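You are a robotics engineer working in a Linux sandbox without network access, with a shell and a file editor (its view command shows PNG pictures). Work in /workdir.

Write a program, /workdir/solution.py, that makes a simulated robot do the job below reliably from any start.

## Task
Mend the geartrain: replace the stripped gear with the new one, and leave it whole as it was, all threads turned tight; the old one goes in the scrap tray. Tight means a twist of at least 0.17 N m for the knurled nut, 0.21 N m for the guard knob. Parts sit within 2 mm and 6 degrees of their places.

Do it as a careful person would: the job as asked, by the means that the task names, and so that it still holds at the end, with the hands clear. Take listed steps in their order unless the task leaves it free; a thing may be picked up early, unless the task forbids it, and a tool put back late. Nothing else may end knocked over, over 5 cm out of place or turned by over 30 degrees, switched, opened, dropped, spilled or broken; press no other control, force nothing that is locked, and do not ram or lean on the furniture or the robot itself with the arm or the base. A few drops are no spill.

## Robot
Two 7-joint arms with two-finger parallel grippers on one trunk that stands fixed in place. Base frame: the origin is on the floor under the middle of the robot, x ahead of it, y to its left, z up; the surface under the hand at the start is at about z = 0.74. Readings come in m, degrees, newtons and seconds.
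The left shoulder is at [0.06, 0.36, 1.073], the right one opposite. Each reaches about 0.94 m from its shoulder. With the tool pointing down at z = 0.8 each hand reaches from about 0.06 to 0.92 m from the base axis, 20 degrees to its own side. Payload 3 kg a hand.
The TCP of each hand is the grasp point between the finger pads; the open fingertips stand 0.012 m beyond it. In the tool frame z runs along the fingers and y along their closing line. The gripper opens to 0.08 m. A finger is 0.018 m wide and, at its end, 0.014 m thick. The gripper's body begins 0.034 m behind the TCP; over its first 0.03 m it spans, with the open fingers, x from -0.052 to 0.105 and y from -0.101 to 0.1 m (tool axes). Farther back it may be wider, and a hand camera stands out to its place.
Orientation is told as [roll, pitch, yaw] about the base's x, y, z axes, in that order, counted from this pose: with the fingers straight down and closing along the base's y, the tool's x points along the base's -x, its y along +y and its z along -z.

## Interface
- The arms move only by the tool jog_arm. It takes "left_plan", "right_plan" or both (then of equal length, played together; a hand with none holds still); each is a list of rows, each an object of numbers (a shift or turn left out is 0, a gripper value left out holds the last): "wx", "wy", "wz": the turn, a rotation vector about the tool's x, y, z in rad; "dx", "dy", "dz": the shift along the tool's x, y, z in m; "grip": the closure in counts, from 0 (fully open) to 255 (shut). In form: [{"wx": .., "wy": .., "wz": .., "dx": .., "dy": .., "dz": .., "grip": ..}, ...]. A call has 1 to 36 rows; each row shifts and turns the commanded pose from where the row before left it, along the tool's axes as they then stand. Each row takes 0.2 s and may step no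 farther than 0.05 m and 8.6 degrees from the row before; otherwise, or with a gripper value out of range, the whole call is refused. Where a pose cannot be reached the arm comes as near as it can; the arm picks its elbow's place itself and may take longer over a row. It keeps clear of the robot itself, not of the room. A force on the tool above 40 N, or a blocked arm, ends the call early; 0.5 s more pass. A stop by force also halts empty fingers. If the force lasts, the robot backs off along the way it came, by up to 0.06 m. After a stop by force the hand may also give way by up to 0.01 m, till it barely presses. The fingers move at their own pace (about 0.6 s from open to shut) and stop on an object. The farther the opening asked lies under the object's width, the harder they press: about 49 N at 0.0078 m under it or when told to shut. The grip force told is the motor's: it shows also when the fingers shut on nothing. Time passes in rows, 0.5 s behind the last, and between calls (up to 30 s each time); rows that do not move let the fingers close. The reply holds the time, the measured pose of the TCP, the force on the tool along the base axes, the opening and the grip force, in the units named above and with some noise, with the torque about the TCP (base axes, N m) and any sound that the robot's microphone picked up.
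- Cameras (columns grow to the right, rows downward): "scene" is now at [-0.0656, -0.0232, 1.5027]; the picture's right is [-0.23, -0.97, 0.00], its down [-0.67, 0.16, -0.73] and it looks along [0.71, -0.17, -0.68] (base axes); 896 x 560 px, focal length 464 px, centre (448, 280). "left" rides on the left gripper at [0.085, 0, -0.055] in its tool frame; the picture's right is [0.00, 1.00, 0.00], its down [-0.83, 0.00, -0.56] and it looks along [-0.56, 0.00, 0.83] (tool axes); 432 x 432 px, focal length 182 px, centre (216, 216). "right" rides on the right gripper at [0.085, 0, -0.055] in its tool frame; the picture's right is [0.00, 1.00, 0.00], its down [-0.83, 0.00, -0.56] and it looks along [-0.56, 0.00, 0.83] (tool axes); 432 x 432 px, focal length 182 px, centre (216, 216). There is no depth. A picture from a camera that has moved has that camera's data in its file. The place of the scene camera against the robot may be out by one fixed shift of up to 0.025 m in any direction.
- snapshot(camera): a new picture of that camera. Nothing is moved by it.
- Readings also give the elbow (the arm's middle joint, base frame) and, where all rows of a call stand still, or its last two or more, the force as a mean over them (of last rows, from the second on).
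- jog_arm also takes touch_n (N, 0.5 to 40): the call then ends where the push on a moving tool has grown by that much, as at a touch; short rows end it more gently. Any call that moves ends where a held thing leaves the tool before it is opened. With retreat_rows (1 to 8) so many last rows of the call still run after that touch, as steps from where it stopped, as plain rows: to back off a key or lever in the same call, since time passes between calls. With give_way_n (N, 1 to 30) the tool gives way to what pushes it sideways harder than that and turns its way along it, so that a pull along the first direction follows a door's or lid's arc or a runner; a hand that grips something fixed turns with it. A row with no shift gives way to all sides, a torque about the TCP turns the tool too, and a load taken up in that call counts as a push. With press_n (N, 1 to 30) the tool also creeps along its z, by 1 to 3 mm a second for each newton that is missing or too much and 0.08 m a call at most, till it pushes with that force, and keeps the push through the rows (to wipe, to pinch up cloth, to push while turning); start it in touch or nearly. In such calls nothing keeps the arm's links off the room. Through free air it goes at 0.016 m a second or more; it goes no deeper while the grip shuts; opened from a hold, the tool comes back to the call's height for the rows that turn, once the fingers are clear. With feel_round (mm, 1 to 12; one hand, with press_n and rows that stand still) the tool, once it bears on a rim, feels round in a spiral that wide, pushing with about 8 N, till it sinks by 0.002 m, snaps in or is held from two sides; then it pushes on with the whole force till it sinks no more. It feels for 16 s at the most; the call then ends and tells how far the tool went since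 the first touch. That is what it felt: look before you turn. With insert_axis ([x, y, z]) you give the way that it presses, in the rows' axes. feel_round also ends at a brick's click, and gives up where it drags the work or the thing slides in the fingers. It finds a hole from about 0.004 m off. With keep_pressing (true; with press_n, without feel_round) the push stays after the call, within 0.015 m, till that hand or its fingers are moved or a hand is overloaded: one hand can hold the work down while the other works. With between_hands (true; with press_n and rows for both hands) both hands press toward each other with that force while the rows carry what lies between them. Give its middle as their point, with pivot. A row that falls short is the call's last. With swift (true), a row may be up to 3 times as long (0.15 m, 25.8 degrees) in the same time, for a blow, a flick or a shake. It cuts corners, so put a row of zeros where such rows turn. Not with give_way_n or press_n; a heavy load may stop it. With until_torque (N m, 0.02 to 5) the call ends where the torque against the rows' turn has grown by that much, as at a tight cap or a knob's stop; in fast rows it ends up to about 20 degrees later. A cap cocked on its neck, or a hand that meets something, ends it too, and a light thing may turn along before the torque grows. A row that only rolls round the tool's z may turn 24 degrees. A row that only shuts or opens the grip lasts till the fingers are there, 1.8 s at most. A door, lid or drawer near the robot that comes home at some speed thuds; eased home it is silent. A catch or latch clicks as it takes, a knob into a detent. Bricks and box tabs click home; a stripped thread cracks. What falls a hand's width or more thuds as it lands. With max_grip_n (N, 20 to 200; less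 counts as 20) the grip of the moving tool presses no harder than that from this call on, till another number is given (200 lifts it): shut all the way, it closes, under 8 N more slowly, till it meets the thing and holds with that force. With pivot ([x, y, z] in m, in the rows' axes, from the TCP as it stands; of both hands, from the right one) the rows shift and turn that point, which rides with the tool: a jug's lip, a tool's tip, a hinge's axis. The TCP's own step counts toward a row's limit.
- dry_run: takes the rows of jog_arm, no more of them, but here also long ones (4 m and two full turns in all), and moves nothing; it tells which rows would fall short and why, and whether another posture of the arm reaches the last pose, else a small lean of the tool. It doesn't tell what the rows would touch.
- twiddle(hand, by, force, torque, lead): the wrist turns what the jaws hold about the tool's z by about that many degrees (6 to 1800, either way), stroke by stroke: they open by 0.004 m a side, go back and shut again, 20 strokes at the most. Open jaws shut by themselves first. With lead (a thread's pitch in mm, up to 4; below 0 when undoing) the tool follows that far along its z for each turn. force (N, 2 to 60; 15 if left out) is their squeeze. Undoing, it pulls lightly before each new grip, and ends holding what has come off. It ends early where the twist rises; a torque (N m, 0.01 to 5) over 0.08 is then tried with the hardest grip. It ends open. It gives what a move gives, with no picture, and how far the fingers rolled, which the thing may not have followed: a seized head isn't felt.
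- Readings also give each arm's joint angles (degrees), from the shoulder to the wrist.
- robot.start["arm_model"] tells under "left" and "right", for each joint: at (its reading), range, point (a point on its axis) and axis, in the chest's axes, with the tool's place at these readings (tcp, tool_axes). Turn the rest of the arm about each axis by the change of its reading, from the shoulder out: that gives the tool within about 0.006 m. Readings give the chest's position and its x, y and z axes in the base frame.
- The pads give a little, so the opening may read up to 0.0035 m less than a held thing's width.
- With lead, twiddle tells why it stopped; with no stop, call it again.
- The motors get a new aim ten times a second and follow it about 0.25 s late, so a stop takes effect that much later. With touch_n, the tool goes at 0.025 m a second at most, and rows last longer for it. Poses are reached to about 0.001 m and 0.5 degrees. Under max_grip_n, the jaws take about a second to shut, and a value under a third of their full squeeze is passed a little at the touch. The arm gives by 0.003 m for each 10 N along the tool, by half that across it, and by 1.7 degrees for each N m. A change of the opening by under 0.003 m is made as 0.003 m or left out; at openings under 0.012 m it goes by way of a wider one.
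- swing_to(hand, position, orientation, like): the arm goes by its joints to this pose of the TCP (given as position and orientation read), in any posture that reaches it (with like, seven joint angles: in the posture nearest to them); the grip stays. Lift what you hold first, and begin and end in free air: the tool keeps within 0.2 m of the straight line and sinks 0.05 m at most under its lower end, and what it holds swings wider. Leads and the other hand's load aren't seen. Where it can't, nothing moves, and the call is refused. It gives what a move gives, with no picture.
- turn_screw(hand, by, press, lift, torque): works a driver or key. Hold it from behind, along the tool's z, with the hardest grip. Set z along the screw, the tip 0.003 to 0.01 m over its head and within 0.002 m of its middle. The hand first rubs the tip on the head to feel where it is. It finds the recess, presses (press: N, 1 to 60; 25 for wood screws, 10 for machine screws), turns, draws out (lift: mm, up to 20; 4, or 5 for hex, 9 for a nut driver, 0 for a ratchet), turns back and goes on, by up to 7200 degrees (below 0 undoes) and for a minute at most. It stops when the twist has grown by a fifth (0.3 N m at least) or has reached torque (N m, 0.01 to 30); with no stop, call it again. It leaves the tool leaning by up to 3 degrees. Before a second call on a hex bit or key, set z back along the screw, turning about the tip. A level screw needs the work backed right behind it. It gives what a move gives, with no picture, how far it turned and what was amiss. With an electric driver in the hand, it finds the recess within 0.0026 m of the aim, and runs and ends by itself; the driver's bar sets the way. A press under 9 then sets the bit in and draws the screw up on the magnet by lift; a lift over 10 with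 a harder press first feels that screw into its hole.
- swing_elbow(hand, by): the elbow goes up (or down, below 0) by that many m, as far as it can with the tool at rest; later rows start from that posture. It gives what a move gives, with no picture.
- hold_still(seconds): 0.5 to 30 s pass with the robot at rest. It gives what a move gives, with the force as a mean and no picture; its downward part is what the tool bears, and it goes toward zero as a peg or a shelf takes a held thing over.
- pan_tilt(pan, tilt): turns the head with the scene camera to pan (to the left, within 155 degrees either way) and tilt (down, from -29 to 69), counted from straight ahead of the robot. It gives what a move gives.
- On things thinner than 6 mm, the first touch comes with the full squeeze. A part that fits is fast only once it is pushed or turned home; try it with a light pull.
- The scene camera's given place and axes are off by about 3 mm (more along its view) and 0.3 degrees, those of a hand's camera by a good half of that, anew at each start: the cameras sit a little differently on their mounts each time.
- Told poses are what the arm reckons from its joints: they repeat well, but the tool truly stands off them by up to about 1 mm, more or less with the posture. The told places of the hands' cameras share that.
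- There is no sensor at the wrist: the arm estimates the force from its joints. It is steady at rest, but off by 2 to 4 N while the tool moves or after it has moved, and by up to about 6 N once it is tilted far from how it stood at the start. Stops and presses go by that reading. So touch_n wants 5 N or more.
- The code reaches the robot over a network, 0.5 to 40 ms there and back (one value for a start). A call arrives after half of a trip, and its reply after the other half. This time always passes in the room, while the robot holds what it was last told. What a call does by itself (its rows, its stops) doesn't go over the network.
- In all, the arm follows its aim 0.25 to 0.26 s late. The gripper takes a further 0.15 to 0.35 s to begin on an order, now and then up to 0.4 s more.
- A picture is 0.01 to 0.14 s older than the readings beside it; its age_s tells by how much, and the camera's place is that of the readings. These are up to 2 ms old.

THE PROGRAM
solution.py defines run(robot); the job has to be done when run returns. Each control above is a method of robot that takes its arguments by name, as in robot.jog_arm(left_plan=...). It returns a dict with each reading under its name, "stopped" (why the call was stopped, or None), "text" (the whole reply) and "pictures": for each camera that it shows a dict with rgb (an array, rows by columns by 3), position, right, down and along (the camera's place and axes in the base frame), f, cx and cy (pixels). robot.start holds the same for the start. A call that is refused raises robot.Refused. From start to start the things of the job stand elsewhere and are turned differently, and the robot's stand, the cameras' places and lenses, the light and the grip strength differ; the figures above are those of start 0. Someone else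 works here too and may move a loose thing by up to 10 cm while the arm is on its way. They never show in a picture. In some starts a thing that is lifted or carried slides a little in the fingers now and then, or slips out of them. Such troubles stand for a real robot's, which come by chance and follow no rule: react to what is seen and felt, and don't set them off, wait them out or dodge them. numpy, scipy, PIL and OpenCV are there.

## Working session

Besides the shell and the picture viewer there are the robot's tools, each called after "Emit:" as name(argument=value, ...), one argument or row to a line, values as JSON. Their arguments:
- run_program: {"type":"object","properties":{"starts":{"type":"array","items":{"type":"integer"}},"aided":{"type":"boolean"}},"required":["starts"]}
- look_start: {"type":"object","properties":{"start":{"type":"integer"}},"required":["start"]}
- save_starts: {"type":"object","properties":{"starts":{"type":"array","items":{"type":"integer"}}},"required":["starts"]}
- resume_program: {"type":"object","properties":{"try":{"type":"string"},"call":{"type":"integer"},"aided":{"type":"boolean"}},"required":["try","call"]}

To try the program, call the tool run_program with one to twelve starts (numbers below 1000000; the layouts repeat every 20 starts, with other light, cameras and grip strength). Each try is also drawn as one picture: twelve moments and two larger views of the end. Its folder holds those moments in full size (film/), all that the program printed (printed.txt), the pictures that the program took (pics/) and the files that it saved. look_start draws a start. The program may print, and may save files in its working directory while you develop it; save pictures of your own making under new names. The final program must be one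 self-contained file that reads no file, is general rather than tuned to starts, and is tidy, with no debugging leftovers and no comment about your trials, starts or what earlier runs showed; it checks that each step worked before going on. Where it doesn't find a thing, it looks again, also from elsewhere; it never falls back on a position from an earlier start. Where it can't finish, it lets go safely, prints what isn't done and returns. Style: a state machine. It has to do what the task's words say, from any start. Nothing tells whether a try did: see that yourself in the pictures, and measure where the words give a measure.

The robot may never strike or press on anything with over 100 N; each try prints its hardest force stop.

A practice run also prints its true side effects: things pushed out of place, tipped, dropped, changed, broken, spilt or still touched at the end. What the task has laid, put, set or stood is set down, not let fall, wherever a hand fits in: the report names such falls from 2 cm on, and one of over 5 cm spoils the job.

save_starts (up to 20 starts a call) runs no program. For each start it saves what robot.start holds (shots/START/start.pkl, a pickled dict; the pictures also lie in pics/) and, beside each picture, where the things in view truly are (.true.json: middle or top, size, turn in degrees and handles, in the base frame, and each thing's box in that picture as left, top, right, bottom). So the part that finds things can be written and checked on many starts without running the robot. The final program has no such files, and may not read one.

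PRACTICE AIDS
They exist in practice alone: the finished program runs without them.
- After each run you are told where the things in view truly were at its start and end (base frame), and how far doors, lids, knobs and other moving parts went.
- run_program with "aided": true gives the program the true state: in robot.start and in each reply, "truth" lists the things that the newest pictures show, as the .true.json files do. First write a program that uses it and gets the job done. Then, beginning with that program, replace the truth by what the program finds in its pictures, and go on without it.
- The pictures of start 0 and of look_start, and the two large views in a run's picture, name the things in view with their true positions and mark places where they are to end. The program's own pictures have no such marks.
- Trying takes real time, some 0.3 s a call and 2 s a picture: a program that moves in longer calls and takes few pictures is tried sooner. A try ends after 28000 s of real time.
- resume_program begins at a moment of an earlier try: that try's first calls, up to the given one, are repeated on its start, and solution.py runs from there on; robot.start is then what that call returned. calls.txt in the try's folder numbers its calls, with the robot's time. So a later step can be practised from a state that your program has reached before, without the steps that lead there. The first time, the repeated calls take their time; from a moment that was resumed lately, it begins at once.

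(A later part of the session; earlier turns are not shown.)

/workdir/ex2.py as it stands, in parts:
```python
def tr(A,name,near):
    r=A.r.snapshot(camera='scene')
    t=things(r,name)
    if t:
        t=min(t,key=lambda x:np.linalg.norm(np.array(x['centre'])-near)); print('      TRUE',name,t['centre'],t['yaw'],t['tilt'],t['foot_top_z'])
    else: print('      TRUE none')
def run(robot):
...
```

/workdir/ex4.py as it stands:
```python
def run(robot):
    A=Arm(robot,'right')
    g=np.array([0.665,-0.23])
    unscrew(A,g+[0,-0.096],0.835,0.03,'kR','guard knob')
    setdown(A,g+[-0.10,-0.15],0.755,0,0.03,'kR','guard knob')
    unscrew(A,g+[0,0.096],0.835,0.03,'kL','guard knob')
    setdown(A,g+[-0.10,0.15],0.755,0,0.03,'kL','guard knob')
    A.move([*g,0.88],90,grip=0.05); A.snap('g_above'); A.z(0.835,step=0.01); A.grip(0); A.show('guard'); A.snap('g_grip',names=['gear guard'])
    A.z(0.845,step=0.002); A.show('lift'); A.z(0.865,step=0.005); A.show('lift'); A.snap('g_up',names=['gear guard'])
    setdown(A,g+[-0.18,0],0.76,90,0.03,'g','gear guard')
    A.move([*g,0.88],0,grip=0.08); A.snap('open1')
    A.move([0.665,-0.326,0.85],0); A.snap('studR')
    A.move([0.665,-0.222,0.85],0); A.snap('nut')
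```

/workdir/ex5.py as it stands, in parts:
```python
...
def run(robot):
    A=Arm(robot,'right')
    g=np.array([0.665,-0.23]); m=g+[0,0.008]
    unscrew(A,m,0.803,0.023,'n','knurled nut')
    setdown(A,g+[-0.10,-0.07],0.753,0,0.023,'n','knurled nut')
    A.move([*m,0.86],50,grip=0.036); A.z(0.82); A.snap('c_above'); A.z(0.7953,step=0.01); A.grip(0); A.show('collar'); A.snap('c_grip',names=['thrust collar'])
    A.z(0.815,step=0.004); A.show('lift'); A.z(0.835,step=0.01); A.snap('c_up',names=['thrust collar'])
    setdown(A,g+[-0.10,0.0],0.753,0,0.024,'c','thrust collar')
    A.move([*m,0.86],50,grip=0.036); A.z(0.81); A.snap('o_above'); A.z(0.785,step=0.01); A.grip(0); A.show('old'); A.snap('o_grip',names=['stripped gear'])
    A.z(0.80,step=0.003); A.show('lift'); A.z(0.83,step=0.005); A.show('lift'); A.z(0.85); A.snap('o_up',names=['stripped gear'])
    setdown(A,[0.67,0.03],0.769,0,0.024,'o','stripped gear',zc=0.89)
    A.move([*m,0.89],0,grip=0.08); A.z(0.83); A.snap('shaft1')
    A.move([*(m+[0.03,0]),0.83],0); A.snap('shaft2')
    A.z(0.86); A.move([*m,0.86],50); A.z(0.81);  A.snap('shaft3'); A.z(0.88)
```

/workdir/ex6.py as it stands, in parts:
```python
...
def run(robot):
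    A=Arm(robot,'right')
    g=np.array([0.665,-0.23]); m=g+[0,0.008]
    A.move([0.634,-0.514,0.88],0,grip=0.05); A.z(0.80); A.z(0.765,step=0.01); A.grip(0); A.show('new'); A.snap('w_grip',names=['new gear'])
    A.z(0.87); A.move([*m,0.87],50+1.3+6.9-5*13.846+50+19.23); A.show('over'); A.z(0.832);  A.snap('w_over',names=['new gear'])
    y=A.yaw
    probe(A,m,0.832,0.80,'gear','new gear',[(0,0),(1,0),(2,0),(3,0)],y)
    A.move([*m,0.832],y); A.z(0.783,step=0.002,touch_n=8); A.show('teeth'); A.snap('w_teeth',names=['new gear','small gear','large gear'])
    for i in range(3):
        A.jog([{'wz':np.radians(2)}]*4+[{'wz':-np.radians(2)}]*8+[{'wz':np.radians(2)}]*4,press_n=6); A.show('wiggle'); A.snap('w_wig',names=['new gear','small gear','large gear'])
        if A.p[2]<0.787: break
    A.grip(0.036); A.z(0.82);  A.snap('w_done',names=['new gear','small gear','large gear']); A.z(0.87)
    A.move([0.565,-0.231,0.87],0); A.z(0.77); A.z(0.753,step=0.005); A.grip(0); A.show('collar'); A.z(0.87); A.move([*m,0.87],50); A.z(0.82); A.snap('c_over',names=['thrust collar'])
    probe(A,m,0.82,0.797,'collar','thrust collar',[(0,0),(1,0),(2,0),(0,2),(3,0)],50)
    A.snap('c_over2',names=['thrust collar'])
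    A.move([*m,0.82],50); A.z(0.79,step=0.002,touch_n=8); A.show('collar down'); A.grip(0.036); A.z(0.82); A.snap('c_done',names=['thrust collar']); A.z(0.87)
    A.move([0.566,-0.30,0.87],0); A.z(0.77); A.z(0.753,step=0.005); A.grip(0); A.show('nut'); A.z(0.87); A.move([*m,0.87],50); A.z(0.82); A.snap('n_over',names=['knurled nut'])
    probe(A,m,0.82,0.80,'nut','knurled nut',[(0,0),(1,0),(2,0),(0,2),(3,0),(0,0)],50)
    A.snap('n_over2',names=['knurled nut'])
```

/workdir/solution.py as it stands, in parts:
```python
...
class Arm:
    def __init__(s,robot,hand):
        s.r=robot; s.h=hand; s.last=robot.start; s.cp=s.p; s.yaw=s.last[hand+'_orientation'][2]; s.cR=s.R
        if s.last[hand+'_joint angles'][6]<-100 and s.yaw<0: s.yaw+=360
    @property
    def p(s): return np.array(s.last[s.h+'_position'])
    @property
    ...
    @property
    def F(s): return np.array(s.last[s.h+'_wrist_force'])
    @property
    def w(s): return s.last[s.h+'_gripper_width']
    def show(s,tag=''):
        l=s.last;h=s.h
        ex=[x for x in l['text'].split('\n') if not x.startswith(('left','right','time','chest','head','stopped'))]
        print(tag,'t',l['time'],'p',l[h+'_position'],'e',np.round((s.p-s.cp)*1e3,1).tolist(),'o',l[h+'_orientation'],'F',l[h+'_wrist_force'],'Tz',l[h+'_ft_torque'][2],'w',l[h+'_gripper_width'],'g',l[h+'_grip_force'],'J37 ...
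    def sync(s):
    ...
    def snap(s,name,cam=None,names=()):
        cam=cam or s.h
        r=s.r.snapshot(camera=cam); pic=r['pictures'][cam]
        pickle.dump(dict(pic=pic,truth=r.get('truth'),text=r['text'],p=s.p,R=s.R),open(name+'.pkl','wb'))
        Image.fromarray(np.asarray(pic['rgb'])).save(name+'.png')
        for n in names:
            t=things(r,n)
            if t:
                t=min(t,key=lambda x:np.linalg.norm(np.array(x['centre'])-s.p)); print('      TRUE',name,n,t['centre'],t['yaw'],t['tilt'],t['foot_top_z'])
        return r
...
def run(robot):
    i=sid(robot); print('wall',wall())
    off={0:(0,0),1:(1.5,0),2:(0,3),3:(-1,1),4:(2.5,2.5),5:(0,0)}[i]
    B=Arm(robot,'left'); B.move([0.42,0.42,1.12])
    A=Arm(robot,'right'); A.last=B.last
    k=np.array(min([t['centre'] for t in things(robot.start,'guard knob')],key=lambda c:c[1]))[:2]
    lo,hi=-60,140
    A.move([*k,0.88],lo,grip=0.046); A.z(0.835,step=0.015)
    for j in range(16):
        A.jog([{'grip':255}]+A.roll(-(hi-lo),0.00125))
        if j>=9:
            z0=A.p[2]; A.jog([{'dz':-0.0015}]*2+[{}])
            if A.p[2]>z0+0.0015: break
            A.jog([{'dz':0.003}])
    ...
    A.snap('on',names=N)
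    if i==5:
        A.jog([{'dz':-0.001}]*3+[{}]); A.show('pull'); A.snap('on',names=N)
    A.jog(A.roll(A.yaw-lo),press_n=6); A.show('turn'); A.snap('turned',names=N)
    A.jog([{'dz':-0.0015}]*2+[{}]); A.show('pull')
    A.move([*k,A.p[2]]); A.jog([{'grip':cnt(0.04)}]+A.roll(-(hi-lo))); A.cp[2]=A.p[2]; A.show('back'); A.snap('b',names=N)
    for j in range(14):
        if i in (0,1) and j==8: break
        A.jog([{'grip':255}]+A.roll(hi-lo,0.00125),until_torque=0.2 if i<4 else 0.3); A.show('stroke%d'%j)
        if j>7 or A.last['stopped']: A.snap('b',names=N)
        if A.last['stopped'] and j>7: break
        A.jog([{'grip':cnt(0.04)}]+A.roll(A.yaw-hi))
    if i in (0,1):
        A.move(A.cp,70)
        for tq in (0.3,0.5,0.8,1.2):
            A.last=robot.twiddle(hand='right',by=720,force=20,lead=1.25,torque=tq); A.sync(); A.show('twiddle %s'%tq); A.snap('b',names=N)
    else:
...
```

```bash
cd /workdir && cat > aided1.py <<'EOF'
import numpy as np, pickle
from scipy.spatial.transform import Rotation as Rot
R0=np.diag([-1.,1,-1])
def rot(yaw,lean=(0,0,0)): return Rot.from_rotvec(lean).as_matrix()@Rot.from_euler('z',yaw,degrees=True).as_matrix()@R0
def cnt(w): return float(np.clip(255*(1-w/0.08),0,255))
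LOG=open('log.txt','w')
def log(*a): print(*a,file=LOG,flush=True)
class Lost(Exception): pass
class Arm:
    def __init__(s,robot,hand):
        s.r=robot; s.h=hand; s.last=robot.start; s.yaw=0.; s.lean=np.zeros(3); s.sync(); s.k=0; s.held=None
    p=property(lambda s:np.array(s.last[s.h+'_position']))
    R=property(lambda s:Rot.from_euler('xyz',s.last[s.h+'_orientation'],degrees=True).as_matrix()@R0)
    F=property(lambda s:np.array(s.last[s.h+'_wrist_force']))
    T=property(lambda s:s.last[s.h+'_ft_torque'][2])
    w=property(lambda s:s.last[s.h+'_gripper_width'])
    def show(s,tag=''):
        l=s.last;h=s.h
        ex=[x for x in l['text'].split('\n') if not x.startswith(('left','right','time','chest','head','stopped'))]
        log(tag,'t',l['time'],'p',l[h+'_position'],'e',np.round((s.p-s.cp)*1e3,1).tolist(),'o',l[h+'_orientation'],'F',l[h+'_wrist_force'],'Tz',s.T,'w',s.w,'g',l[h+'_grip_force'],l['stopped'] or '',ex or '')
    def sync(s,a=1.):
        if a==1: s.cp=s.p; s.cR=s.R
        else:
            s.cp=s.cp+a*(s.p-s.cp); s.cR=s.cR@Rot.from_rotvec(a*0.5*Rot.from_matrix(s.cR.T@s.R).as_rotvec()).as_matrix()
        y=s.last[s.h+'_orientation'][2]
        if a==1: s.yaw+=(y-s.yaw+180)%360-180
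    def jog(s,rows,tag='',free=False,**k):
        s.last=s.r.jog_arm(**{s.h+'_plan':rows},**k)
        for r in rows:
            s.cp=s.cp+s.cR@np.array([r.get(a,0) for a in('dx','dy','dz')])
            s.cR=s.cR@Rot.from_rotvec([r.get(a,0) for a in('wx','wy','wz')]).as_matrix()
            s.yaw-=np.degrees(r.get('wz',0))
        s.show(tag)
        if s.last['stopped']: s.sync()
        elif 'press_n' in k: s.cp[2]=s.p[2]-0.0003*k['press_n']
        elif free: s.sync(0.5)
        if s.held and (s.w<s.held[1]-0.004): 
            s.snap('lost'); s.snap('lost','scene'); raise Lost(s.held[0]+' '+str(s.last['stopped'])+' at '+str(s.p))
        return s.last
    def rows(s,p,yaw=None,step=0.04,grip=None,lean=(0,0,0)):
        yaw=s.yaw if yaw is None else yaw
        d=np.array(p)-s.cp
        l0=Rot.from_matrix(s.cR@rot(s.yaw).T).as_rotvec(); l1=np.array(lean)
        n=int(max(1,np.ceil(np.linalg.norm(d)/step),np.ceil((abs(yaw-s.yaw)+np.degrees(np.linalg.norm(l1-l0)))/8)))
        out=[];Ri=s.cR
        for i in range(n):
            f=(i+1)/n; Rn=rot(s.yaw+(yaw-s.yaw)*f,l0+(l1-l0)*f)
            t=Ri.T@d/n; w=Rot.from_matrix(Ri.T@Rn).as_rotvec(); Ri=Rn
            row={k:float(v) for k,v in zip(('dx','dy','dz','wx','wy','wz'),[*t,*w])}
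            if grip is not None: row['grip']=cnt(grip)
            out.append(row)
        return out
    def move(s,p,yaw=None,step=0.04,grip=None,lean=(0,0,0),tag='move',free=True,**k):
        rows=s.rows(p,yaw,step,grip,lean)
        for i in range(0,len(rows),36):
            s.jog(rows[i:i+36],tag,free,**k)
            if s.last['stopped']: break
        return s.last
    def grip(s,w,**k):
        if w>0: s.held=None
        return s.jog([{'grip':cnt(w)}],'grip',**k)
    def roll(s,deg,dz=0):
        n=int(np.ceil(abs(deg)/22.5)); return [{'wz':float(np.radians(deg/n)),'dz':float(dz/n)}]*n
    def snap(s,name,cam=None):
        cam=cam or s.h; s.k+=1
        r=s.r.snapshot(camera=cam); s.truth=r['truth']
        pickle.dump(dict(pic=r['pictures'][cam],truth=r.get('truth'),p=s.p,R=s.R,w=s.w,held=s.held),open('%03d_%s.pkl'%(s.k,name),'wb'))
        return r
    def true(s,name,near):
        t=[x for x in s.truth if x['name']==name and 'centre' in x]
        if not t: log('   TRUE none',name); return None
        t=min(t,key=lambda x:np.linalg.norm(np.array(x['centre'])[:len(near)]-near))
        log('   TRUE',name,t['centre'],t['yaw'],t['tilt'],'in hand',np.round(s.R.T@(t['centre']-s.p)*1e3,1).tolist()); return t
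SPEC={'guard knob':(0.03,0.015),'knurled nut':(0.023,0.014),'thrust collar':(0.024,0.0135),'new gear':(0.026,0.025),'stripped gear':(0.026,0.025),'gear guard':(0.015,0.02)}
Z=0.74; HIGH=0.875
def inhand(A,name,tag):
    A.snap(tag); t=A.true(name,A.p)
    if t:
        d=A.R.T@(t['centre']-A.p); d=np.r_[d*1e3,t['tilt']]
        if tag.startswith('ref'): A.ref=d
        elif np.abs(d-A.ref).max()>1.8: print('SLID',name,tag,np.round(d-A.ref,1),'t',A.last['time']); A.ref=d
    return t
def take(A,name,xy,z,yaw):
    dia,h=SPEC[name]
    A.move([*xy,HIGH],yaw,grip=dia+(0.012 if z>0.75 else 0.026))
    if z<0.75:
        for zz in (0.83,z+h+0.03):
            A.move([*xy,zz]); A.snap('look_'+name.split()[1]); t=A.true(name,xy)
            if t is None: A.snap('s','scene'); t=A.true(name,xy)
            if np.linalg.norm(t['centre'][:2]-np.array(xy))>0.004:
                print('MOVED',name,xy,t['centre'],'t',A.last['time']); A.move([*xy,HIGH]); return take(A,name,np.array(t['centre'][:2]),z,yaw)
            xy=np.array(t['centre'][:2])
    else:
        A.move([*xy,z+h+0.03]); A.snap('look_'+name.split()[1])
    A.move([*xy,z+h],step=0.01); A.grip(0); A.held=(name,A.w)
    if A.w<dia-0.005: A.snap('miss'); print('MISS',name); A.grip(0.05); A.move([*xy,HIGH]); A.snap('miss'); return take(A,name,np.array(A.true(name,xy)['centre'][:2]),z,yaw)
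    inhand(A,name,'ref_'+name.split()[1])
def lift(A,name,slow=0.0):
    if slow: A.move(A.cp+[0,0,slow],step=0.004,free=False)
    A.move([*A.cp[:2],max(A.cp[2]+0.005,0.84+SPEC[name][1])],step=0.02); inhand(A,name,'up')
def lay(A,name,xy,yaw,z=Z,lean=(0,0,0)):
    dia,h=SPEC[name]
    A.move([*xy,A.cp[2]],yaw,lean=lean); A.move([*xy,z+h+0.012],lean=lean); inhand(A,name,'low')
    A.move([*xy,z+h-0.008],step=0.002,touch_n=6,lean=lean,tag='lay'); A.grip(dia+0.02); A.move(A.cp+[0,0,0.03],lean=lean); A.snap('laid_'+name.split()[1]); A.true(name,xy); A.move([*xy,HIGH],lean=lean)
def span(xy):
    az=np.degrees(np.arctan2(xy[1]+0.36,xy[0]-0.06)); return az-80,az+140
def unscrew(A,name,xy,z):
    dia,h=SPEC[name]; lo,hi=span(xy)
    A.move([*xy,HIGH],lo,grip=dia+0.012); A.move([*xy,z+h+0.03]); A.snap('pre_'+name.split()[1]); A.move([*xy,z+h],step=0.01)
    lead=0.00125*(hi-lo)/360
    for j in range(16):
        A.jog([{'grip':255}]+A.roll(-(hi-lo),-lead),'undo%d'%j)
        if j>=8:
            z0=A.p[2]; A.jog([{'dz':-0.00175}]*2+[{}],'pull')
            if A.p[2]>z0+0.0015: break
            A.jog([{'dz':0.0035}])
        A.jog([{'grip':cnt(dia+0.01)}]+A.roll(hi-lo),'back',free=True)
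        A.move([*xy,z+h+lead*(j+1)],lo,free=False) if np.linalg.norm(A.cp-[*xy,z+h+lead*(j+1)])>0.0007 else None
    A.held=(name,A.w); A.sync(); inhand(A,name,'ref_off')
def seat(A,name,xy,top,z,yaw):
    dia,h=SPEC[name]
    A.move([*xy,A.cp[2]],yaw); A.move([*xy,top+h+0.008]); t=inhand(A,name,'over_'+name.split()[1])
    if t: 
        h=A.p[2]-t['foot_top_z'][0]
    for k in range(5):
        A.move([*A.cp[:2],z+h-0.004] if k else [*xy,z+h-0.004],step=0.002,touch_n=7,tag='sink',free=False)
        if A.p[2]<z+h+0.0012: break
        if name=='new gear' and A.p[2]<z+h+0.013: A.jog([{'wz':np.radians(2)}]*4+[{'wz':-np.radians(2)}]*8+[{'wz':np.radians(2)}]*4,'wiggle',press_n=5)
        else: A.jog([{}]*2,'feel',press_n=9,feel_round=4)
        if A.p[2]<z+h+0.0012: break
    log('seated after',k,'gap',A.p[2]-z-h); inhand(A,name,'seated')
def release(A,name,xy):
    A.grip(SPEC[name][0]+0.012); A.sync(); A.move(A.cp+[0,0,0.03]); A.snap('done_'+name.split()[1]); t=A.true(name,xy); A.move([*A.cp[:2],HIGH])
def screw(A,name,xy,z):
    dia,h=SPEC[name]; lo,hi=span(xy); lead=0.00125*(hi-lo)/360
    seat(A,name,xy,z+0.011,z+0.0075,hi)
    for k in range(3):
        A.jog(A.roll(A.yaw-lo),'start',press_n=6); z0=A.p[2]
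        A.jog([{'dz':-0.0017}]*3+[{}],'pull')
        ok=A.p[2]<z0+0.0012; A.jog([{'dz':0.0033}]); 
        if ok: break
        print('not engaged',name); A.move([*xy,A.cp[2]+0.005],hi); A.jog([{}]*2,'feel',press_n=9,feel_round=4)
    A.held=None
    for j in range(13):
        A.jog([{'grip':cnt(dia+0.01)}],'open'); A.jog(A.roll(A.yaw-hi),'back'); A.sync(1. if j==0 else 0.5)
        z0=max(z+h,z+h+0.0075-lead*(j+1)); z1=max(z+h,z0-lead)
        if np.linalg.norm(A.cp-[*xy,z0])>0.0007: A.move([*xy,z0],hi,free=False)
        if j>=7: A.snap('turn_'+name.split()[1]); A.true(name,xy)
        A.jog([{'grip':255}]+A.roll(hi-lo,z0-z1),'stroke%d'%j)
        if j==10: break
    for j in range(3): A.jog([{'wz':np.radians(3)}]+[{}],'more')
    release(A,name,xy)
def run(robot):
    try: job(robot)
    except Lost as e: print('LOST',e)
def job(robot):
    B=Arm(robot,'left'); B.move([0.42,0.42,1.12])
    A=Arm(robot,'right'); A.last=B.last; A.snap('scene','scene')
    G=np.array(A.true('gear guard',[0,0])['centre'][:2]); P=lambda u,v:G+[-v,u]
    A.move([*P(-0.06,0.08),1.0],0); A.snap('overview'); new=np.array(A.true('new gear',G)['centre'][:2]); tray=A.true('scrap tray',G)
    A.move([*G,0.93],0); A.snap('cal')
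    for y in (-60,20,100,180): A.move([*G,0.885],y); A.snap('cal')
    obs=[(new,0.028)]
    def spot(u0,v0,half):
        best=None
        for u in np.arange(-0.25,0.2,0.01):
            for v in ((0.165,) if half else (0.095,0.12,0.15,0.17)):
                pts=[P(u+d,v) for d in np.linspace(-half,half,7 if half else 1)]
                if all(np.linalg.norm((q-o)*[1.3,1])>r+0.045 for q in pts for o,r in obs):
                    c=np.hypot(u-u0,v-v0)
                    if best is None or c<best[0]: best=(c,P(u,v),pts)
        obs.extend((q,0.029 if half else 0.015) for q in best[2]); return best[1]
    sg=spot(0,0.165,0.09); sR=spot(-0.13,0.095,0); sL=spot(0.11,0.095,0); sn=spot(-0.04,0.095,0); sc=spot(0.03,0.095,0)
    A.move([*sR,HIGH],0,grip=0.0); A.move([*sR,0.762]); A.move([*sR,0.745],step=0.002,touch_n=6,tag='table'); A.move([*sR,HIGH])
    M=P(0.008,0)
    for k,s in ((P(-0.096,0),sR),(P(0.096,0),sL)):
        unscrew(A,'guard knob',k,0.82); lift(A,'guard knob'); lay(A,'guard knob',s,0)
    take(A,'gear guard',G,0.815,90); lift(A,'gear guard',0.02); lay(A,'gear guard',sg,90)
    unscrew(A,'knurled nut',M,0.79); lift(A,'knurled nut'); lay(A,'knurled nut',sn,0)
    take(A,'thrust collar',M,0.782,50); lift(A,'thrust collar',0.02); lay(A,'thrust collar',sc,0)
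    T=np.array(tray['centre'][:2]); A.move([*(T-[0.04,0.06]),0.93],30); A.snap('tray'); t=A.true('scrap tray',T)
    if t and np.linalg.norm(t['centre'][:2]-T)>0.004: print('MOVED tray',T,t['centre']); T=np.array(t['centre'][:2])
    take(A,'stripped gear',M,0.76,50); lift(A,'stripped gear',0.028)
    d=T-[0.06,-0.36]; r=np.linalg.norm(d); d/=r; T=T-0.01*d; a=max(0,r-0.01-0.775)/0.21
    lay(A,'stripped gear',T,40 if np.linalg.norm(T-P(0.096,0))<0.13 else 10,0.744,lean=(a*d[1],-a*d[0],0))
    A.move([*M,HIGH],0); A.move([*(M+[0.02,0]),0.85]); A.snap('mesh'); A.move([*M,HIGH],0)
    dn=new-P(-0.096,0)
    y=0 if np.linalg.norm(dn)>0.14 or abs(dn[0])>0.075 else (-30 if dn[0]<0 else 30)
    take(A,'new gear',new,Z,y); ph=A.true('new gear',A.p)['yaw']; lift(A,'new gear')
    y2=y+(-90-ph); y2=(y2-50+6.923)%13.846-6.923+50
    seat(A,'new gear',M,0.80,0.76,y2); release(A,'new gear',M)
    take(A,'thrust collar',sc,Z,0); lift(A,'thrust collar'); seat(A,'thrust collar',M,0.80,0.782,50); release(A,'thrust collar',M)
    take(A,'knurled nut',sn,Z,0); lift(A,'knurled nut'); screw(A,'knurled nut',M,0.79)
    take(A,'gear guard',sg,Z,90); lift(A,'gear guard'); seat(A,'gear guard',G,0.83,0.815,90); release(A,'gear guard',G)
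    for k,s in ((P(-0.096,0),sR),(P(0.096,0),sL)):
        take(A,'guard knob',s,Z,0); lift(A,'guard knob'); screw(A,'guard knob',k,0.82)
    A.move([*P(0,0.03),0.95],0); A.snap('end'); print('END')
EOF
cp aided1.py solution.py
```

```text
(no output)
```

Emit:
run_program(
  starts=[1,2,3,5,6,7,9,10,13,15],
  aided=true,
)

```text
start 1: the program ran to its end; ended at 702 s after 456 calls; force stops 2, the hardest at 40 N; side effects: none; picture: runs/009_start1/film.png
truly, at the start (base frame, m): small gear middle [0.615, 0.024, 0.771], turned -90.0 degrees; thrust collar middle [0.615, 0.024, 0.786], turned -90.0 degrees; new gear middle [0.619, -0.242, 0.751], turned -174.0 degrees; thrust collar middle [0.615, -0.022, 0.786], turned -90.0 degrees; large gear middle [0.615, -0.076, 0.771], turned -90.0 degrees; thrust collar middle [0.615, -0.076, 0.786], turned -90.0 degrees; gear guard middle [0.615, -0.03, 0.828], turned -90.0 degrees; knurled nut middle [0.615, 0.024, 0.797], turned -90.0 degrees; knurled nut middle [0.615, -0.022, 0.797], turned -90.0 degrees; knurled nut middle [0.615, -0.076, 0.797], turned -90.0 degrees; guard knob middle [0.615, 0.066, 0.829], turned -90.0 degrees; guard knob middle [0.615, -0.126, 0.829], turned -90.0 degrees; stripped gear middle [0.615, -0.022, 0.771], turned -90.0 degrees; scrap tray top [0.62, 0.23, 0.744], turned -90.0 degrees; scrap tray middle [0.62, 0.23, 0.754], turned -90.0 degrees; gear leaflet middle [0.815, 0.288, 0.873], turned -94.0 degrees
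truly, at the end (base frame, m): small gear middle [0.615, 0.024, 0.771], turned -90.0 degrees; thrust collar middle [0.615, 0.024, 0.786], turned -90.0 degrees; new gear middle [0.615, -0.022, 0.771], turned -159.0 degrees; thrust collar middle [0.615, -0.021, 0.786], turned 143.0 degrees; large gear middle [0.615, -0.076, 0.771], turned -90.0 degrees; thrust collar middle [0.615, -0.076, 0.786], turned -90.0 degrees; gear guard middle [0.615, -0.03, 0.828], turned -90.0 degrees; knurled nut middle [0.615, 0.024, 0.797], turned -90.0 degrees; knurled nut middle [0.615, -0.022, 0.797], turned -123.0 degrees; knurled nut middle [0.615, -0.076, 0.797], turned -90.0 degrees; guard knob middle [0.615, 0.066, 0.829], turned -89.0 degrees; guard knob middle [0.615, -0.126, 0.829], turned -89.0 degrees; stripped gear middle [0.614, 0.224, 0.755], turned -129.0 degrees; scrap tray top [0.62, 0.23, 0.744], turned -90.0 degrees; scrap tray middle [0.62, 0.23, 0.754], turned -90.0 degrees; pump leaflet middle [0.866, -0.25, 0.873], turned 90.0 degrees
SLID stripped gear low [ 0.7  0.2 -0.5  8. ] t 314.9
MOVED gear guard [ 0.45 -0.03] [0.454, -0.088, 0.754] t 477.1
END

start 2: the program ran to its end; ended at 707 s after 452 calls; force stops 2, the hardest at 40 N; side effects: none; picture: runs/009_start2/film.png
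truly, at the start (base frame, m): small gear middle [0.715, -0.126, 0.771], turned -90.0 degrees; thrust collar middle [0.715, -0.126, 0.786], turned -90.0 degrees; new gear middle [0.57, -0.159, 0.751], turned 38.0 degrees; thrust collar middle [0.715, -0.172, 0.786], turned -90.0 degrees; large gear middle [0.715, -0.226, 0.771], turned -90.0 degrees; thrust collar middle [0.715, -0.226, 0.786], turned -90.0 degrees; gear guard middle [0.715, -0.18, 0.828], turned -90.0 degrees; knurled nut middle [0.715, -0.126, 0.797], turned -90.0 degrees; knurled nut middle [0.715, -0.172, 0.797], turned -90.0 degrees; knurled nut middle [0.715, -0.226, 0.797], turned -90.0 degrees; guard knob middle [0.715, -0.084, 0.829], turned -90.0 degrees; guard knob middle [0.715, -0.276, 0.829], turned -90.0 degrees; stripped gear middle [0.715, -0.172, 0.771], turned -90.0 degrees; scrap tray top [0.72, 0.08, 0.744], turned -90.0 degrees; scrap tray middle [0.72, 0.08, 0.754], turned -90.0 degrees
truly, at the end (base frame, m): small gear middle [0.715, -0.126, 0.771], turned -90.0 degrees; thrust collar middle [0.715, -0.126, 0.786], turned -90.0 degrees; new gear middle [0.715, -0.172, 0.771], turned 90.0 degrees; thrust collar middle [0.715, -0.172, 0.786], turned -92.0 degrees; large gear middle [0.715, -0.226, 0.771], turned -90.0 degrees; thrust collar middle [0.715, -0.226, 0.786], turned -90.0 degrees; gear guard middle [0.715, -0.18, 0.828], turned -90.0 degrees; knurled nut middle [0.715, -0.126, 0.797], turned -90.0 degrees; knurled nut middle [0.715, -0.172, 0.797], turned -106.0 degrees; knurled nut middle [0.715, -0.226, 0.797], turned -90.0 degrees; guard knob middle [0.715, -0.084, 0.829], turned -91.0 degrees; guard knob middle [0.715, -0.276, 0.829], turned -92.0 degrees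; stripped gear middle [0.712, 0.075, 0.755], turned -130.0 degrees; scrap tray top [0.72, 0.08, 0.744], turned -90.0 degrees; scrap tray middle [0.72, 0.08, 0.754], turned -90.0 degrees; gear leaflet middle [0.933, 0.065, 0.873], turned -94.0 degrees
SLID stripped gear low [ 0.  -0.3 -0.3  2. ] t 319.1
END

start 3: the program ran to its end; ended at 721 s after 461 calls; force stops 3, the hardest at 40 N; side effects: none; picture: runs/009_start3/film.png
truly, at the start (base frame, m): small gear middle [0.665, -0.026, 0.771], turned -90.0 degrees; thrust collar middle [0.665, -0.026, 0.786], turned -90.0 degrees; new gear middle [0.581, -0.298, 0.751], turned 25.0 degrees; thrust collar middle [0.665, -0.072, 0.786], turned -90.0 degrees; large gear middle [0.665, -0.126, 0.771], turned -90.0 degrees; thrust collar middle [0.665, -0.126, 0.786], turned -90.0 degrees; gear guard middle [0.665, -0.08, 0.828], turned -90.0 degrees; knurled nut middle [0.665, -0.026, 0.797], turned -90.0 degrees; knurled nut middle [0.665, -0.072, 0.797], turned -90.0 degrees; knurled nut middle [0.665, -0.126, 0.797], turned -90.0 degrees; guard knob middle [0.665, 0.016, 0.829], turned -90.0 degrees; guard knob middle [0.665, -0.176, 0.829], turned -90.0 degrees; stripped gear middle [0.665, -0.072, 0.771], turned -90.0 degrees; scrap tray top [0.708, 0.102, 0.744], turned -179.0 degrees; scrap tray middle [0.708, 0.102, 0.754], turned -179.0 degrees; gear leaflet middle [0.934, 0.157, 0.873], turned -94.0 degrees
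truly, at the end (base frame, m): small gear middle [0.665, -0.026, 0.771], turned -90.0 degrees; thrust collar middle [0.665, -0.026, 0.786], turned -90.0 degrees; new gear middle [0.665, -0.072, 0.771], turned 77.0 degrees; thrust collar middle [0.665, -0.072, 0.786], turned -92.0 degrees; large gear middle [0.665, -0.126, 0.771], turned -90.0 degrees; thrust collar middle [0.665, -0.126, 0.786], turned -90.0 degrees; gear guard middle [0.665, -0.08, 0.828], turned -90.0 degrees; knurled nut middle [0.665, -0.026, 0.797], turned -90.0 degrees; knurled nut middle [0.665, -0.072, 0.797], turned -67.0 degrees; knurled nut middle [0.665, -0.126, 0.797], turned -90.0 degrees; guard knob middle [0.665, 0.016, 0.829], turned -91.0 degrees; guard knob middle [0.665, -0.176, 0.829], turned -96.0 degrees; stripped gear middle [0.701, 0.096, 0.755], turned -99.0 degrees; scrap tray top [0.708, 0.102, 0.744], turned -179.0 degrees; scrap tray middle [0.708, 0.102, 0.754], turned -179.0 degrees; pump leaflet middle [0.916, -0.3, 0.873], turned 90.0 degrees
SLID stripped gear low [-0.6 -0.5 -0.2  3. ] t 319.8
MOVED new gear [ 0.581 -0.298] [0.583, -0.326, 0.751] t 334.6
MOVED new gear [ 0.583 -0.326] [0.588, -0.386, 0.751] t 337.4
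END

start 5: the program ran to its end; ended at 736 s after 493 calls; force stops 3, the hardest at 40 N; side effects: none; picture: runs/009_start5/film.png
truly, at the start (base frame, m): small gear middle [0.715, -0.126, 0.771], turned -90.0 degrees; thrust collar middle [0.715, -0.126, 0.786], turned -90.0 degrees; new gear middle [0.735, -0.359, 0.751], turned -161.0 degrees; large gear middle [0.715, -0.226, 0.771], turned -90.0 degrees; gear guard middle [0.715, -0.18, 0.828], turned -90.0 degrees; knurled nut middle [0.715, -0.126, 0.797], turned -90.0 degrees; knurled nut middle [0.715, -0.172, 0.797], turned -90.0 degrees; knurled nut middle [0.715, -0.226, 0.797], turned -90.0 degrees; guard knob middle [0.715, -0.084, 0.829], turned -90.0 degrees; guard knob middle [0.715, -0.276, 0.829], turned -90.0 degrees; stripped gear middle [0.715, -0.172, 0.771], turned -90.0 degrees; scrap tray top [0.72, 0.08, 0.744], turned -90.0 degrees
truly, at the end (base frame, m): small gear middle [0.715, -0.126, 0.771], turned -90.0 degrees; thrust collar middle [0.715, -0.126, 0.786], turned -90.0 degrees; new gear middle [0.715, -0.172, 0.771], turned -145.0 degrees; thrust collar middle [0.715, -0.172, 0.786], turned -91.0 degrees; large gear middle [0.715, -0.226, 0.771], turned -90.0 degrees; thrust collar middle [0.715, -0.226, 0.786], turned -90.0 degrees; gear guard middle [0.715, -0.179, 0.828], turned -90.0 degrees; knurled nut middle [0.715, -0.126, 0.797], turned -90.0 degrees; knurled nut middle [0.715, -0.172, 0.797], turned -64.0 degrees; knurled nut middle [0.715, -0.226, 0.797], turned -90.0 degrees; guard knob middle [0.715, -0.084, 0.829], turned -95.0 degrees; guard knob middle [0.715, -0.276, 0.829], turned -92.0 degrees; stripped gear middle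 [0.712, 0.074, 0.755], turned -130.0 degrees; scrap tray top [0.72, 0.08, 0.744], turned -90.0 degrees; scrap tray middle [0.72, 0.08, 0.754], turned -90.0 degrees; pump leaflet middle [0.966, -0.4, 0.873], turned 90.0 degrees
SLID stripped gear low [0.7 0.2 0.3 2. ] t 321.7
MISS new gear
MISS new gear
MISS new gear
MISS new gear
END

start 6: the program ran to its end; ended at 687 s after 458 calls; force stops 6, the hardest at 40 N; side effects: none; picture: runs/009_start6/film.png
truly, at the start (base frame, m): small gear middle [0.665, -0.126, 0.771], turned -90.0 degrees; thrust collar middle [0.665, -0.126, 0.786], turned -90.0 degrees; new gear middle [0.569, -0.229, 0.751], turned 17.0 degrees; thrust collar middle [0.665, -0.172, 0.786], turned -90.0 degrees; large gear middle [0.665, -0.226, 0.771], turned -90.0 degrees; thrust collar middle [0.665, -0.226, 0.786], turned -90.0 degrees; gear guard middle [0.665, -0.18, 0.828], turned -90.0 degrees; knurled nut middle [0.665, -0.126, 0.797], turned -90.0 degrees; knurled nut middle [0.665, -0.172, 0.797], turned -90.0 degrees; knurled nut middle [0.665, -0.226, 0.797], turned -90.0 degrees; guard knob middle [0.665, -0.084, 0.829], turned -90.0 degrees; guard knob middle [0.665, -0.276, 0.829], turned -90.0 degrees; stripped gear middle [0.665, -0.172, 0.771], turned -90.0 degrees; scrap tray top [0.67, 0.08, 0.744], turned -90.0 degrees; scrap tray middle [0.67, 0.08, 0.754], turned -90.0 degrees
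truly, at the end (base frame, m): small gear middle [0.665, -0.126, 0.771], turned -90.0 degrees; thrust collar middle [0.665, -0.126, 0.786], turned -90.0 degrees; new gear middle [0.665, -0.172, 0.771], turned 62.0 degrees; thrust collar middle [0.665, -0.172, 0.786], turned -91.0 degrees; large gear middle [0.665, -0.226, 0.771], turned -90.0 degrees; thrust collar middle [0.665, -0.226, 0.786], turned -90.0 degrees; gear guard middle [0.665, -0.18, 0.828], turned -90.0 degrees; knurled nut middle [0.665, -0.126, 0.797], turned -90.0 degrees; knurled nut middle [0.665, -0.172, 0.797], turned -133.0 degrees; knurled nut middle [0.665, -0.226, 0.797], turned -90.0 degrees; guard knob middle [0.665, -0.084, 0.829], turned -87.0 degrees; guard knob middle [0.665, -0.276, 0.829], turned -85.0 degrees; stripped gear middle [0.662, 0.075, 0.755], turned -130.0 degrees; scrap tray top [0.67, 0.08, 0.744], turned -90.0 degrees; scrap tray middle [0.67, 0.08, 0.754], turned -90.0 degrees; gear leaflet middle [0.972, 0.049, 0.873], turned -93.0 degrees
SLID knurled nut seated [ 0.4 -1.5  2.5  0. ] t 376.6
MOVED gear guard [ 0.5  -0.18] [0.507, -0.21, 0.754] t 464.3
MOVED gear guard [ 0.507 -0.21 ] [0.52, -0.253, 0.754] t 466.8
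END

start 7: the program ran to its end; ended at 342 s after 204 calls; force stops 0; side effects: none; picture: runs/009_start7/film.png
truly, at the start (base frame, m): small gear middle [0.715, -0.076, 0.771], turned -90.0 degrees; thrust collar middle [0.715, -0.076, 0.786], turned -90.0 degrees; new gear middle [0.644, -0.327, 0.751], turned -82.0 degrees; thrust collar middle [0.715, -0.122, 0.786], turned -90.0 degrees; large gear middle [0.715, -0.176, 0.771], turned -90.0 degrees; thrust collar middle [0.715, -0.176, 0.786], turned -90.0 degrees; gear guard middle [0.715, -0.13, 0.828], turned -90.0 degrees; knurled nut middle [0.715, -0.076, 0.797], turned -90.0 degrees; knurled nut middle [0.715, -0.122, 0.797], turned -90.0 degrees; knurled nut middle [0.715, -0.176, 0.797], turned -90.0 degrees; guard knob middle [0.715, -0.034, 0.829], turned -90.0 degrees; guard knob middle [0.715, -0.226, 0.829], turned -90.0 degrees; stripped gear middle [0.715, -0.122, 0.771], turned -90.0 degrees; scrap tray top [0.72, 0.13, 0.744], turned -90.0 degrees; scrap tray middle [0.72, 0.13, 0.754], turned -90.0 degrees; gear leaflet middle [0.91, 0.124, 0.873], turned -97.0 degrees
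truly, at the end (base frame, m): small gear middle [0.715, -0.076, 0.771], turned -90.0 degrees; thrust collar middle [0.715, -0.076, 0.786], turned -90.0 degrees; new gear middle [0.641, -0.333, 0.751], turned -74.0 degrees; thrust collar middle [0.62, -0.099, 0.744], turned -140.0 degrees; large gear middle [0.715, -0.176, 0.771], turned -90.0 degrees; thrust collar middle [0.715, -0.176, 0.786], turned -90.0 degrees; gear guard middle [0.551, -0.129, 0.754], turned -90.0 degrees; knurled nut middle [0.715, -0.076, 0.797], turned -90.0 degrees; knurled nut middle [0.62, -0.169, 0.746], turned 152.0 degrees; knurled nut middle [0.715, -0.176, 0.797], turned -90.0 degrees; guard knob middle [0.62, -0.019, 0.749], turned 146.0 degrees; guard knob middle [0.621, -0.26, 0.749], turned 161.0 degrees; stripped gear middle [0.715, 0.125, 0.755], turned -129.0 degrees; scrap tray top [0.72, 0.13, 0.744], turned -90.0 degrees; pump leaflet middle [0.966, -0.35, 0.873], turned 90.0 degrees
SLID stripped gear low [-0.2  0.   0.1 10. ] t 325.1
LOST new gear stopped in row 5 (right hand): the held thing left the tool; the commanded pose is now the measured one at [ 0.6437 -0.3277  0.8652]

start 9: the program ran to its end; ended at 688 s after 448 calls; force stops 3, the hardest at 40 N; side effects: none; picture: runs/009_start9/film.png
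truly, at the start (base frame, m): small gear middle [0.715, -0.076, 0.771], turned -90.0 degrees; thrust collar middle [0.715, -0.076, 0.786], turned -90.0 degrees; new gear middle [0.794, -0.277, 0.751], turned 60.0 degrees; thrust collar middle [0.715, -0.122, 0.786], turned -90.0 degrees; large gear middle [0.715, -0.176, 0.771], turned -90.0 degrees; thrust collar middle [0.715, -0.176, 0.786], turned -90.0 degrees; gear guard middle [0.715, -0.13, 0.828], turned -90.0 degrees; knurled nut middle [0.715, -0.076, 0.797], turned -90.0 degrees; knurled nut middle [0.715, -0.122, 0.797], turned -90.0 degrees; knurled nut middle [0.715, -0.176, 0.797], turned -90.0 degrees; guard knob middle [0.715, -0.034, 0.829], turned -90.0 degrees; guard knob middle [0.715, -0.226, 0.829], turned -90.0 degrees; stripped gear middle [0.715, -0.122, 0.771], turned -90.0 degrees; scrap tray top [0.72, 0.13, 0.744], turned -90.0 degrees; scrap tray middle [0.72, 0.13, 0.754], turned -90.0 degrees; gear leaflet middle [0.942, 0.151, 0.873], turned -90.0 degrees
truly, at the end (base frame, m): small gear middle [0.715, -0.076, 0.771], turned -90.0 degrees; thrust collar middle [0.715, -0.076, 0.786], turned -90.0 degrees; new gear middle [0.715, -0.122, 0.771], turned 104.0 degrees; thrust collar middle [0.715, -0.121, 0.786], turned -91.0 degrees; large gear middle [0.715, -0.176, 0.771], turned -90.0 degrees; thrust collar middle [0.715, -0.176, 0.786], turned -90.0 degrees; gear guard middle [0.715, -0.131, 0.828], turned -90.0 degrees; knurled nut middle [0.715, -0.076, 0.797], turned -90.0 degrees; knurled nut middle [0.715, -0.122, 0.797], turned -104.0 degrees; knurled nut middle [0.715, -0.176, 0.797], turned -90.0 degrees; guard knob middle [0.715, -0.034, 0.829], turned -89.0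 degrees; guard knob middle [0.715, -0.226, 0.829], turned -90.0 degrees; stripped gear middle [0.714, 0.125, 0.755], turned -128.0 degrees; scrap tray top [0.72, 0.13, 0.744], turned -90.0 degrees; scrap tray middle [0.72, 0.13, 0.754], turned -90.0 degrees; gear leaflet middle [0.942, 0.151, 0.873], turned -90.0 degrees
SLID stripped gear low [-0.3  0.1 -0.1 11. ] t 310.7
END

start 10: the program ran to its end; ended at 700 s after 462 calls; force stops 5, the hardest at 43 N; side effects: none; picture: runs/009_start10/film.png
truly, at the start (base frame, m): small gear middle [0.665, -0.026, 0.771], turned -90.0 degrees; new gear middle [0.682, -0.419, 0.751], turned 48.0 degrees; thrust collar middle [0.665, -0.072, 0.786], turned -90.0 degrees; large gear middle [0.665, -0.126, 0.771], turned -90.0 degrees; gear guard middle [0.665, -0.08, 0.828], turned -90.0 degrees; knurled nut middle [0.665, -0.026, 0.797], turned -90.0 degrees; knurled nut middle [0.665, -0.072, 0.797], turned -90.0 degrees; knurled nut middle [0.665, -0.126, 0.797], turned -90.0 degrees; guard knob middle [0.665, 0.016, 0.829], turned -90.0 degrees; guard knob middle [0.665, -0.176, 0.829], turned -90.0 degrees; stripped gear middle [0.665, -0.072, 0.771], turned -90.0 degrees; scrap tray top [0.632, 0.104, 0.744], turned -1.0 degrees; scrap tray middle [0.632, 0.104, 0.754], turned -1.0 degrees
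truly, at the end (base frame, m): small gear middle [0.665, -0.026, 0.771], turned -90.0 degrees; thrust collar middle [0.665, -0.026, 0.786], turned -90.0 degrees; new gear middle [0.665, -0.072, 0.771], turned 104.0 degrees; thrust collar middle [0.665, -0.071, 0.786], turned -91.0 degrees; large gear middle [0.665, -0.126, 0.771], turned -90.0 degrees; thrust collar middle [0.665, -0.126, 0.786], turned -90.0 degrees; gear guard middle [0.665, -0.081, 0.828], turned -90.0 degrees; knurled nut middle [0.665, -0.026, 0.797], turned -90.0 degrees; knurled nut middle [0.665, -0.072, 0.797], turned -71.0 degrees; knurled nut middle [0.665, -0.126, 0.797], turned -90.0 degrees; guard knob middle [0.665, 0.016, 0.829], turned -87.0 degrees; guard knob middle [0.665, -0.176, 0.829], turned -87.0 degrees; stripped gear middle [0.629, 0.114, 0.755], turned -105.0 degrees; scrap tray top [0.637, 0.119, 0.744], turned -6.0 degrees; scrap tray middle [0.637, 0.119, 0.754], turned -6.0 degrees; pump leaflet middle [0.916, -0.3, 0.873], turned 90.0 degrees
MISS guard knob
SLID guard knob over_knob [0.4 1.8 0.5 0. ] t 606.6
END

start 13: the program ran to its end; ended at 923 s after 770 calls; force stops 35, the hardest at 47 N; side effects: none; picture: runs/009_start13/film.png
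truly, at the start (base frame, m): small gear middle [0.715, 0.024, 0.771], turned -90.0 degrees; new gear middle [0.752, -0.217, 0.751], turned 116.0 degrees; thrust collar middle [0.715, -0.022, 0.786], turned -90.0 degrees; large gear middle [0.715, -0.076, 0.771], turned -90.0 degrees; thrust collar middle [0.715, -0.076, 0.786], turned -90.0 degrees; gear guard middle [0.715, -0.03, 0.828], turned -90.0 degrees; knurled nut middle [0.715, 0.024, 0.797], turned -90.0 degrees; knurled nut middle [0.715, -0.022, 0.797], turned -90.0 degrees; knurled nut middle [0.715, -0.076, 0.797], turned -90.0 degrees; guard knob middle [0.715, 0.066, 0.829], turned -90.0 degrees; guard knob middle [0.715, -0.126, 0.829], turned -90.0 degrees; stripped gear middle [0.715, -0.022, 0.771], turned -90.0 degrees; scrap tray top [0.71, 0.163, 0.744], turned 24.0 degrees; scrap tray middle [0.71, 0.163, 0.754], turned 24.0 degrees; gear leaflet middle [0.941, 0.205, 0.873], turned -85.0 degrees
truly, at the end (base frame, m): small gear middle [0.715, 0.024, 0.771], turned -90.0 degrees; thrust collar middle [0.715, 0.024, 0.786], turned -90.0 degrees; new gear middle [0.751, -0.223, 0.751], turned 116.0 degrees; thrust collar middle [0.715, -0.021, 0.786], turned -92.0 degrees; large gear middle [0.715, -0.076, 0.771], turned -90.0 degrees; thrust collar middle [0.715, -0.076, 0.786], turned -90.0 degrees; gear guard middle [0.715, -0.029, 0.828], turned -90.0 degrees; knurled nut middle [0.715, 0.024, 0.797], turned -90.0 degrees; knurled nut middle [0.715, -0.022, 0.797], turned -90.0 degrees; knurled nut middle [0.715, -0.076, 0.797], turned -90.0 degrees; guard knob middle [0.715, 0.066, 0.829], turned -93.0 degrees; guard knob middle [0.715, -0.126, 0.829], turned -99.0 degrees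; stripped gear middle [0.704, 0.159, 0.755], turned -98.0 degrees; scrap tray top [0.71, 0.163, 0.744], turned 24.0 degrees; scrap tray middle [0.71, 0.163, 0.754], turned 24.0 degrees; gear leaflet middle [0.941, 0.205, 0.873], turned -85.0 degrees
SLID guard knob low [ 0.7  2.3 -0.3  0. ] t 101.3
SLID stripped gear low [-0.4 -0.1  0.  13. ] t 319.9
MISS new gear
MISS new gear
MISS new gear
MISS new gear
MISS new gear
MISS new gear
MISS new gear
MISS new gear
MISS new gear
MISS new gear
MISS new gear
MISS new gear
MISS new gear
MISS new gear
MISS new gear
MISS new gear
MISS new gear
MISS new gear
MISS new gear
MISS new gear
MISS new gear
MISS new gear
MISS new gear
MISS new gear
MISS new gear
MISS new gear
MISS new gear
MISS new gear
MISS new gear
SLID new gear up [-1.2  1.8 92.4  0. ] t 558.5
SLID new gear over_gear [ 117.8 -169.3  -31.8    0. ] t 561.1
SLID new gear seated [ 0.3 -0.1 15.3  0. ] t 563.2
SLID knurled nut over_nut [-1.3 -2.   0.4  0. ] t 598.5
END

start 15: the program ran to its end; ended at 703 s after 449 calls; force stops 1, the hardest at 40 N; side effects: none; picture: runs/009_start15/film.png
truly, at the start (base frame, m): small gear middle [0.715, -0.076, 0.771], turned -90.0 degrees; thrust collar middle [0.715, -0.076, 0.786], turned -90.0 degrees; new gear middle [0.638, -0.291, 0.751], turned 141.0 degrees; thrust collar middle [0.715, -0.122, 0.786], turned -90.0 degrees; large gear middle [0.715, -0.176, 0.771], turned -90.0 degrees; thrust collar middle [0.715, -0.176, 0.786], turned -90.0 degrees; gear guard middle [0.715, -0.13, 0.828], turned -90.0 degrees; knurled nut middle [0.715, -0.076, 0.797], turned -90.0 degrees; knurled nut middle [0.715, -0.122, 0.797], turned -90.0 degrees; knurled nut middle [0.715, -0.176, 0.797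], turned -90.0 degrees; guard knob middle [0.715, -0.034, 0.829], turned -90.0 degrees; guard knob middle [0.715, -0.226, 0.829], turned -90.0 degrees; stripped gear middle [0.715, -0.122, 0.771], turned -90.0 degrees; scrap tray top [0.731, 0.063, 0.744], turned -160.0 degrees; scrap tray middle [0.731, 0.063, 0.754], turned -160.0 degrees
truly, at the end (base frame, m): small gear middle [0.715, -0.076, 0.771], turned -90.0 degrees; thrust collar middle [0.715, -0.076, 0.786], turned -90.0 degrees; new gear middle [0.715, -0.122, 0.771], turned -173.0 degrees; thrust collar middle [0.715, -0.122, 0.786], turned -91.0 degrees; large gear middle [0.715, -0.176, 0.771], turned -90.0 degrees; thrust collar middle [0.715, -0.176, 0.786], turned -90.0 degrees; gear guard middle [0.715, -0.13, 0.828], turned -90.0 degrees; knurled nut middle [0.715, -0.076, 0.797], turned -90.0 degrees; knurled nut middle [0.715, -0.122, 0.797], turned -68.0 degrees; knurled nut middle [0.715, -0.176, 0.797], turned -90.0 degrees; guard knob middle [0.715, -0.034, 0.829], turned -91.0 degrees; guard knob middle [0.715, -0.226, 0.829], turned -93.0 degrees; stripped gear middle [0.724, 0.058, 0.755], turned -100.0 degrees; scrap tray top [0.731, 0.063, 0.744], turned -160.0 degrees; scrap tray middle [0.731, 0.063, 0.754], turned -160.0 degrees; gear leaflet middle [0.952, 0.17, 0.873], turned -91.0 degrees
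SLID stripped gear low [ 1.   0.1 -0.6  2. ] t 320.1
END
```

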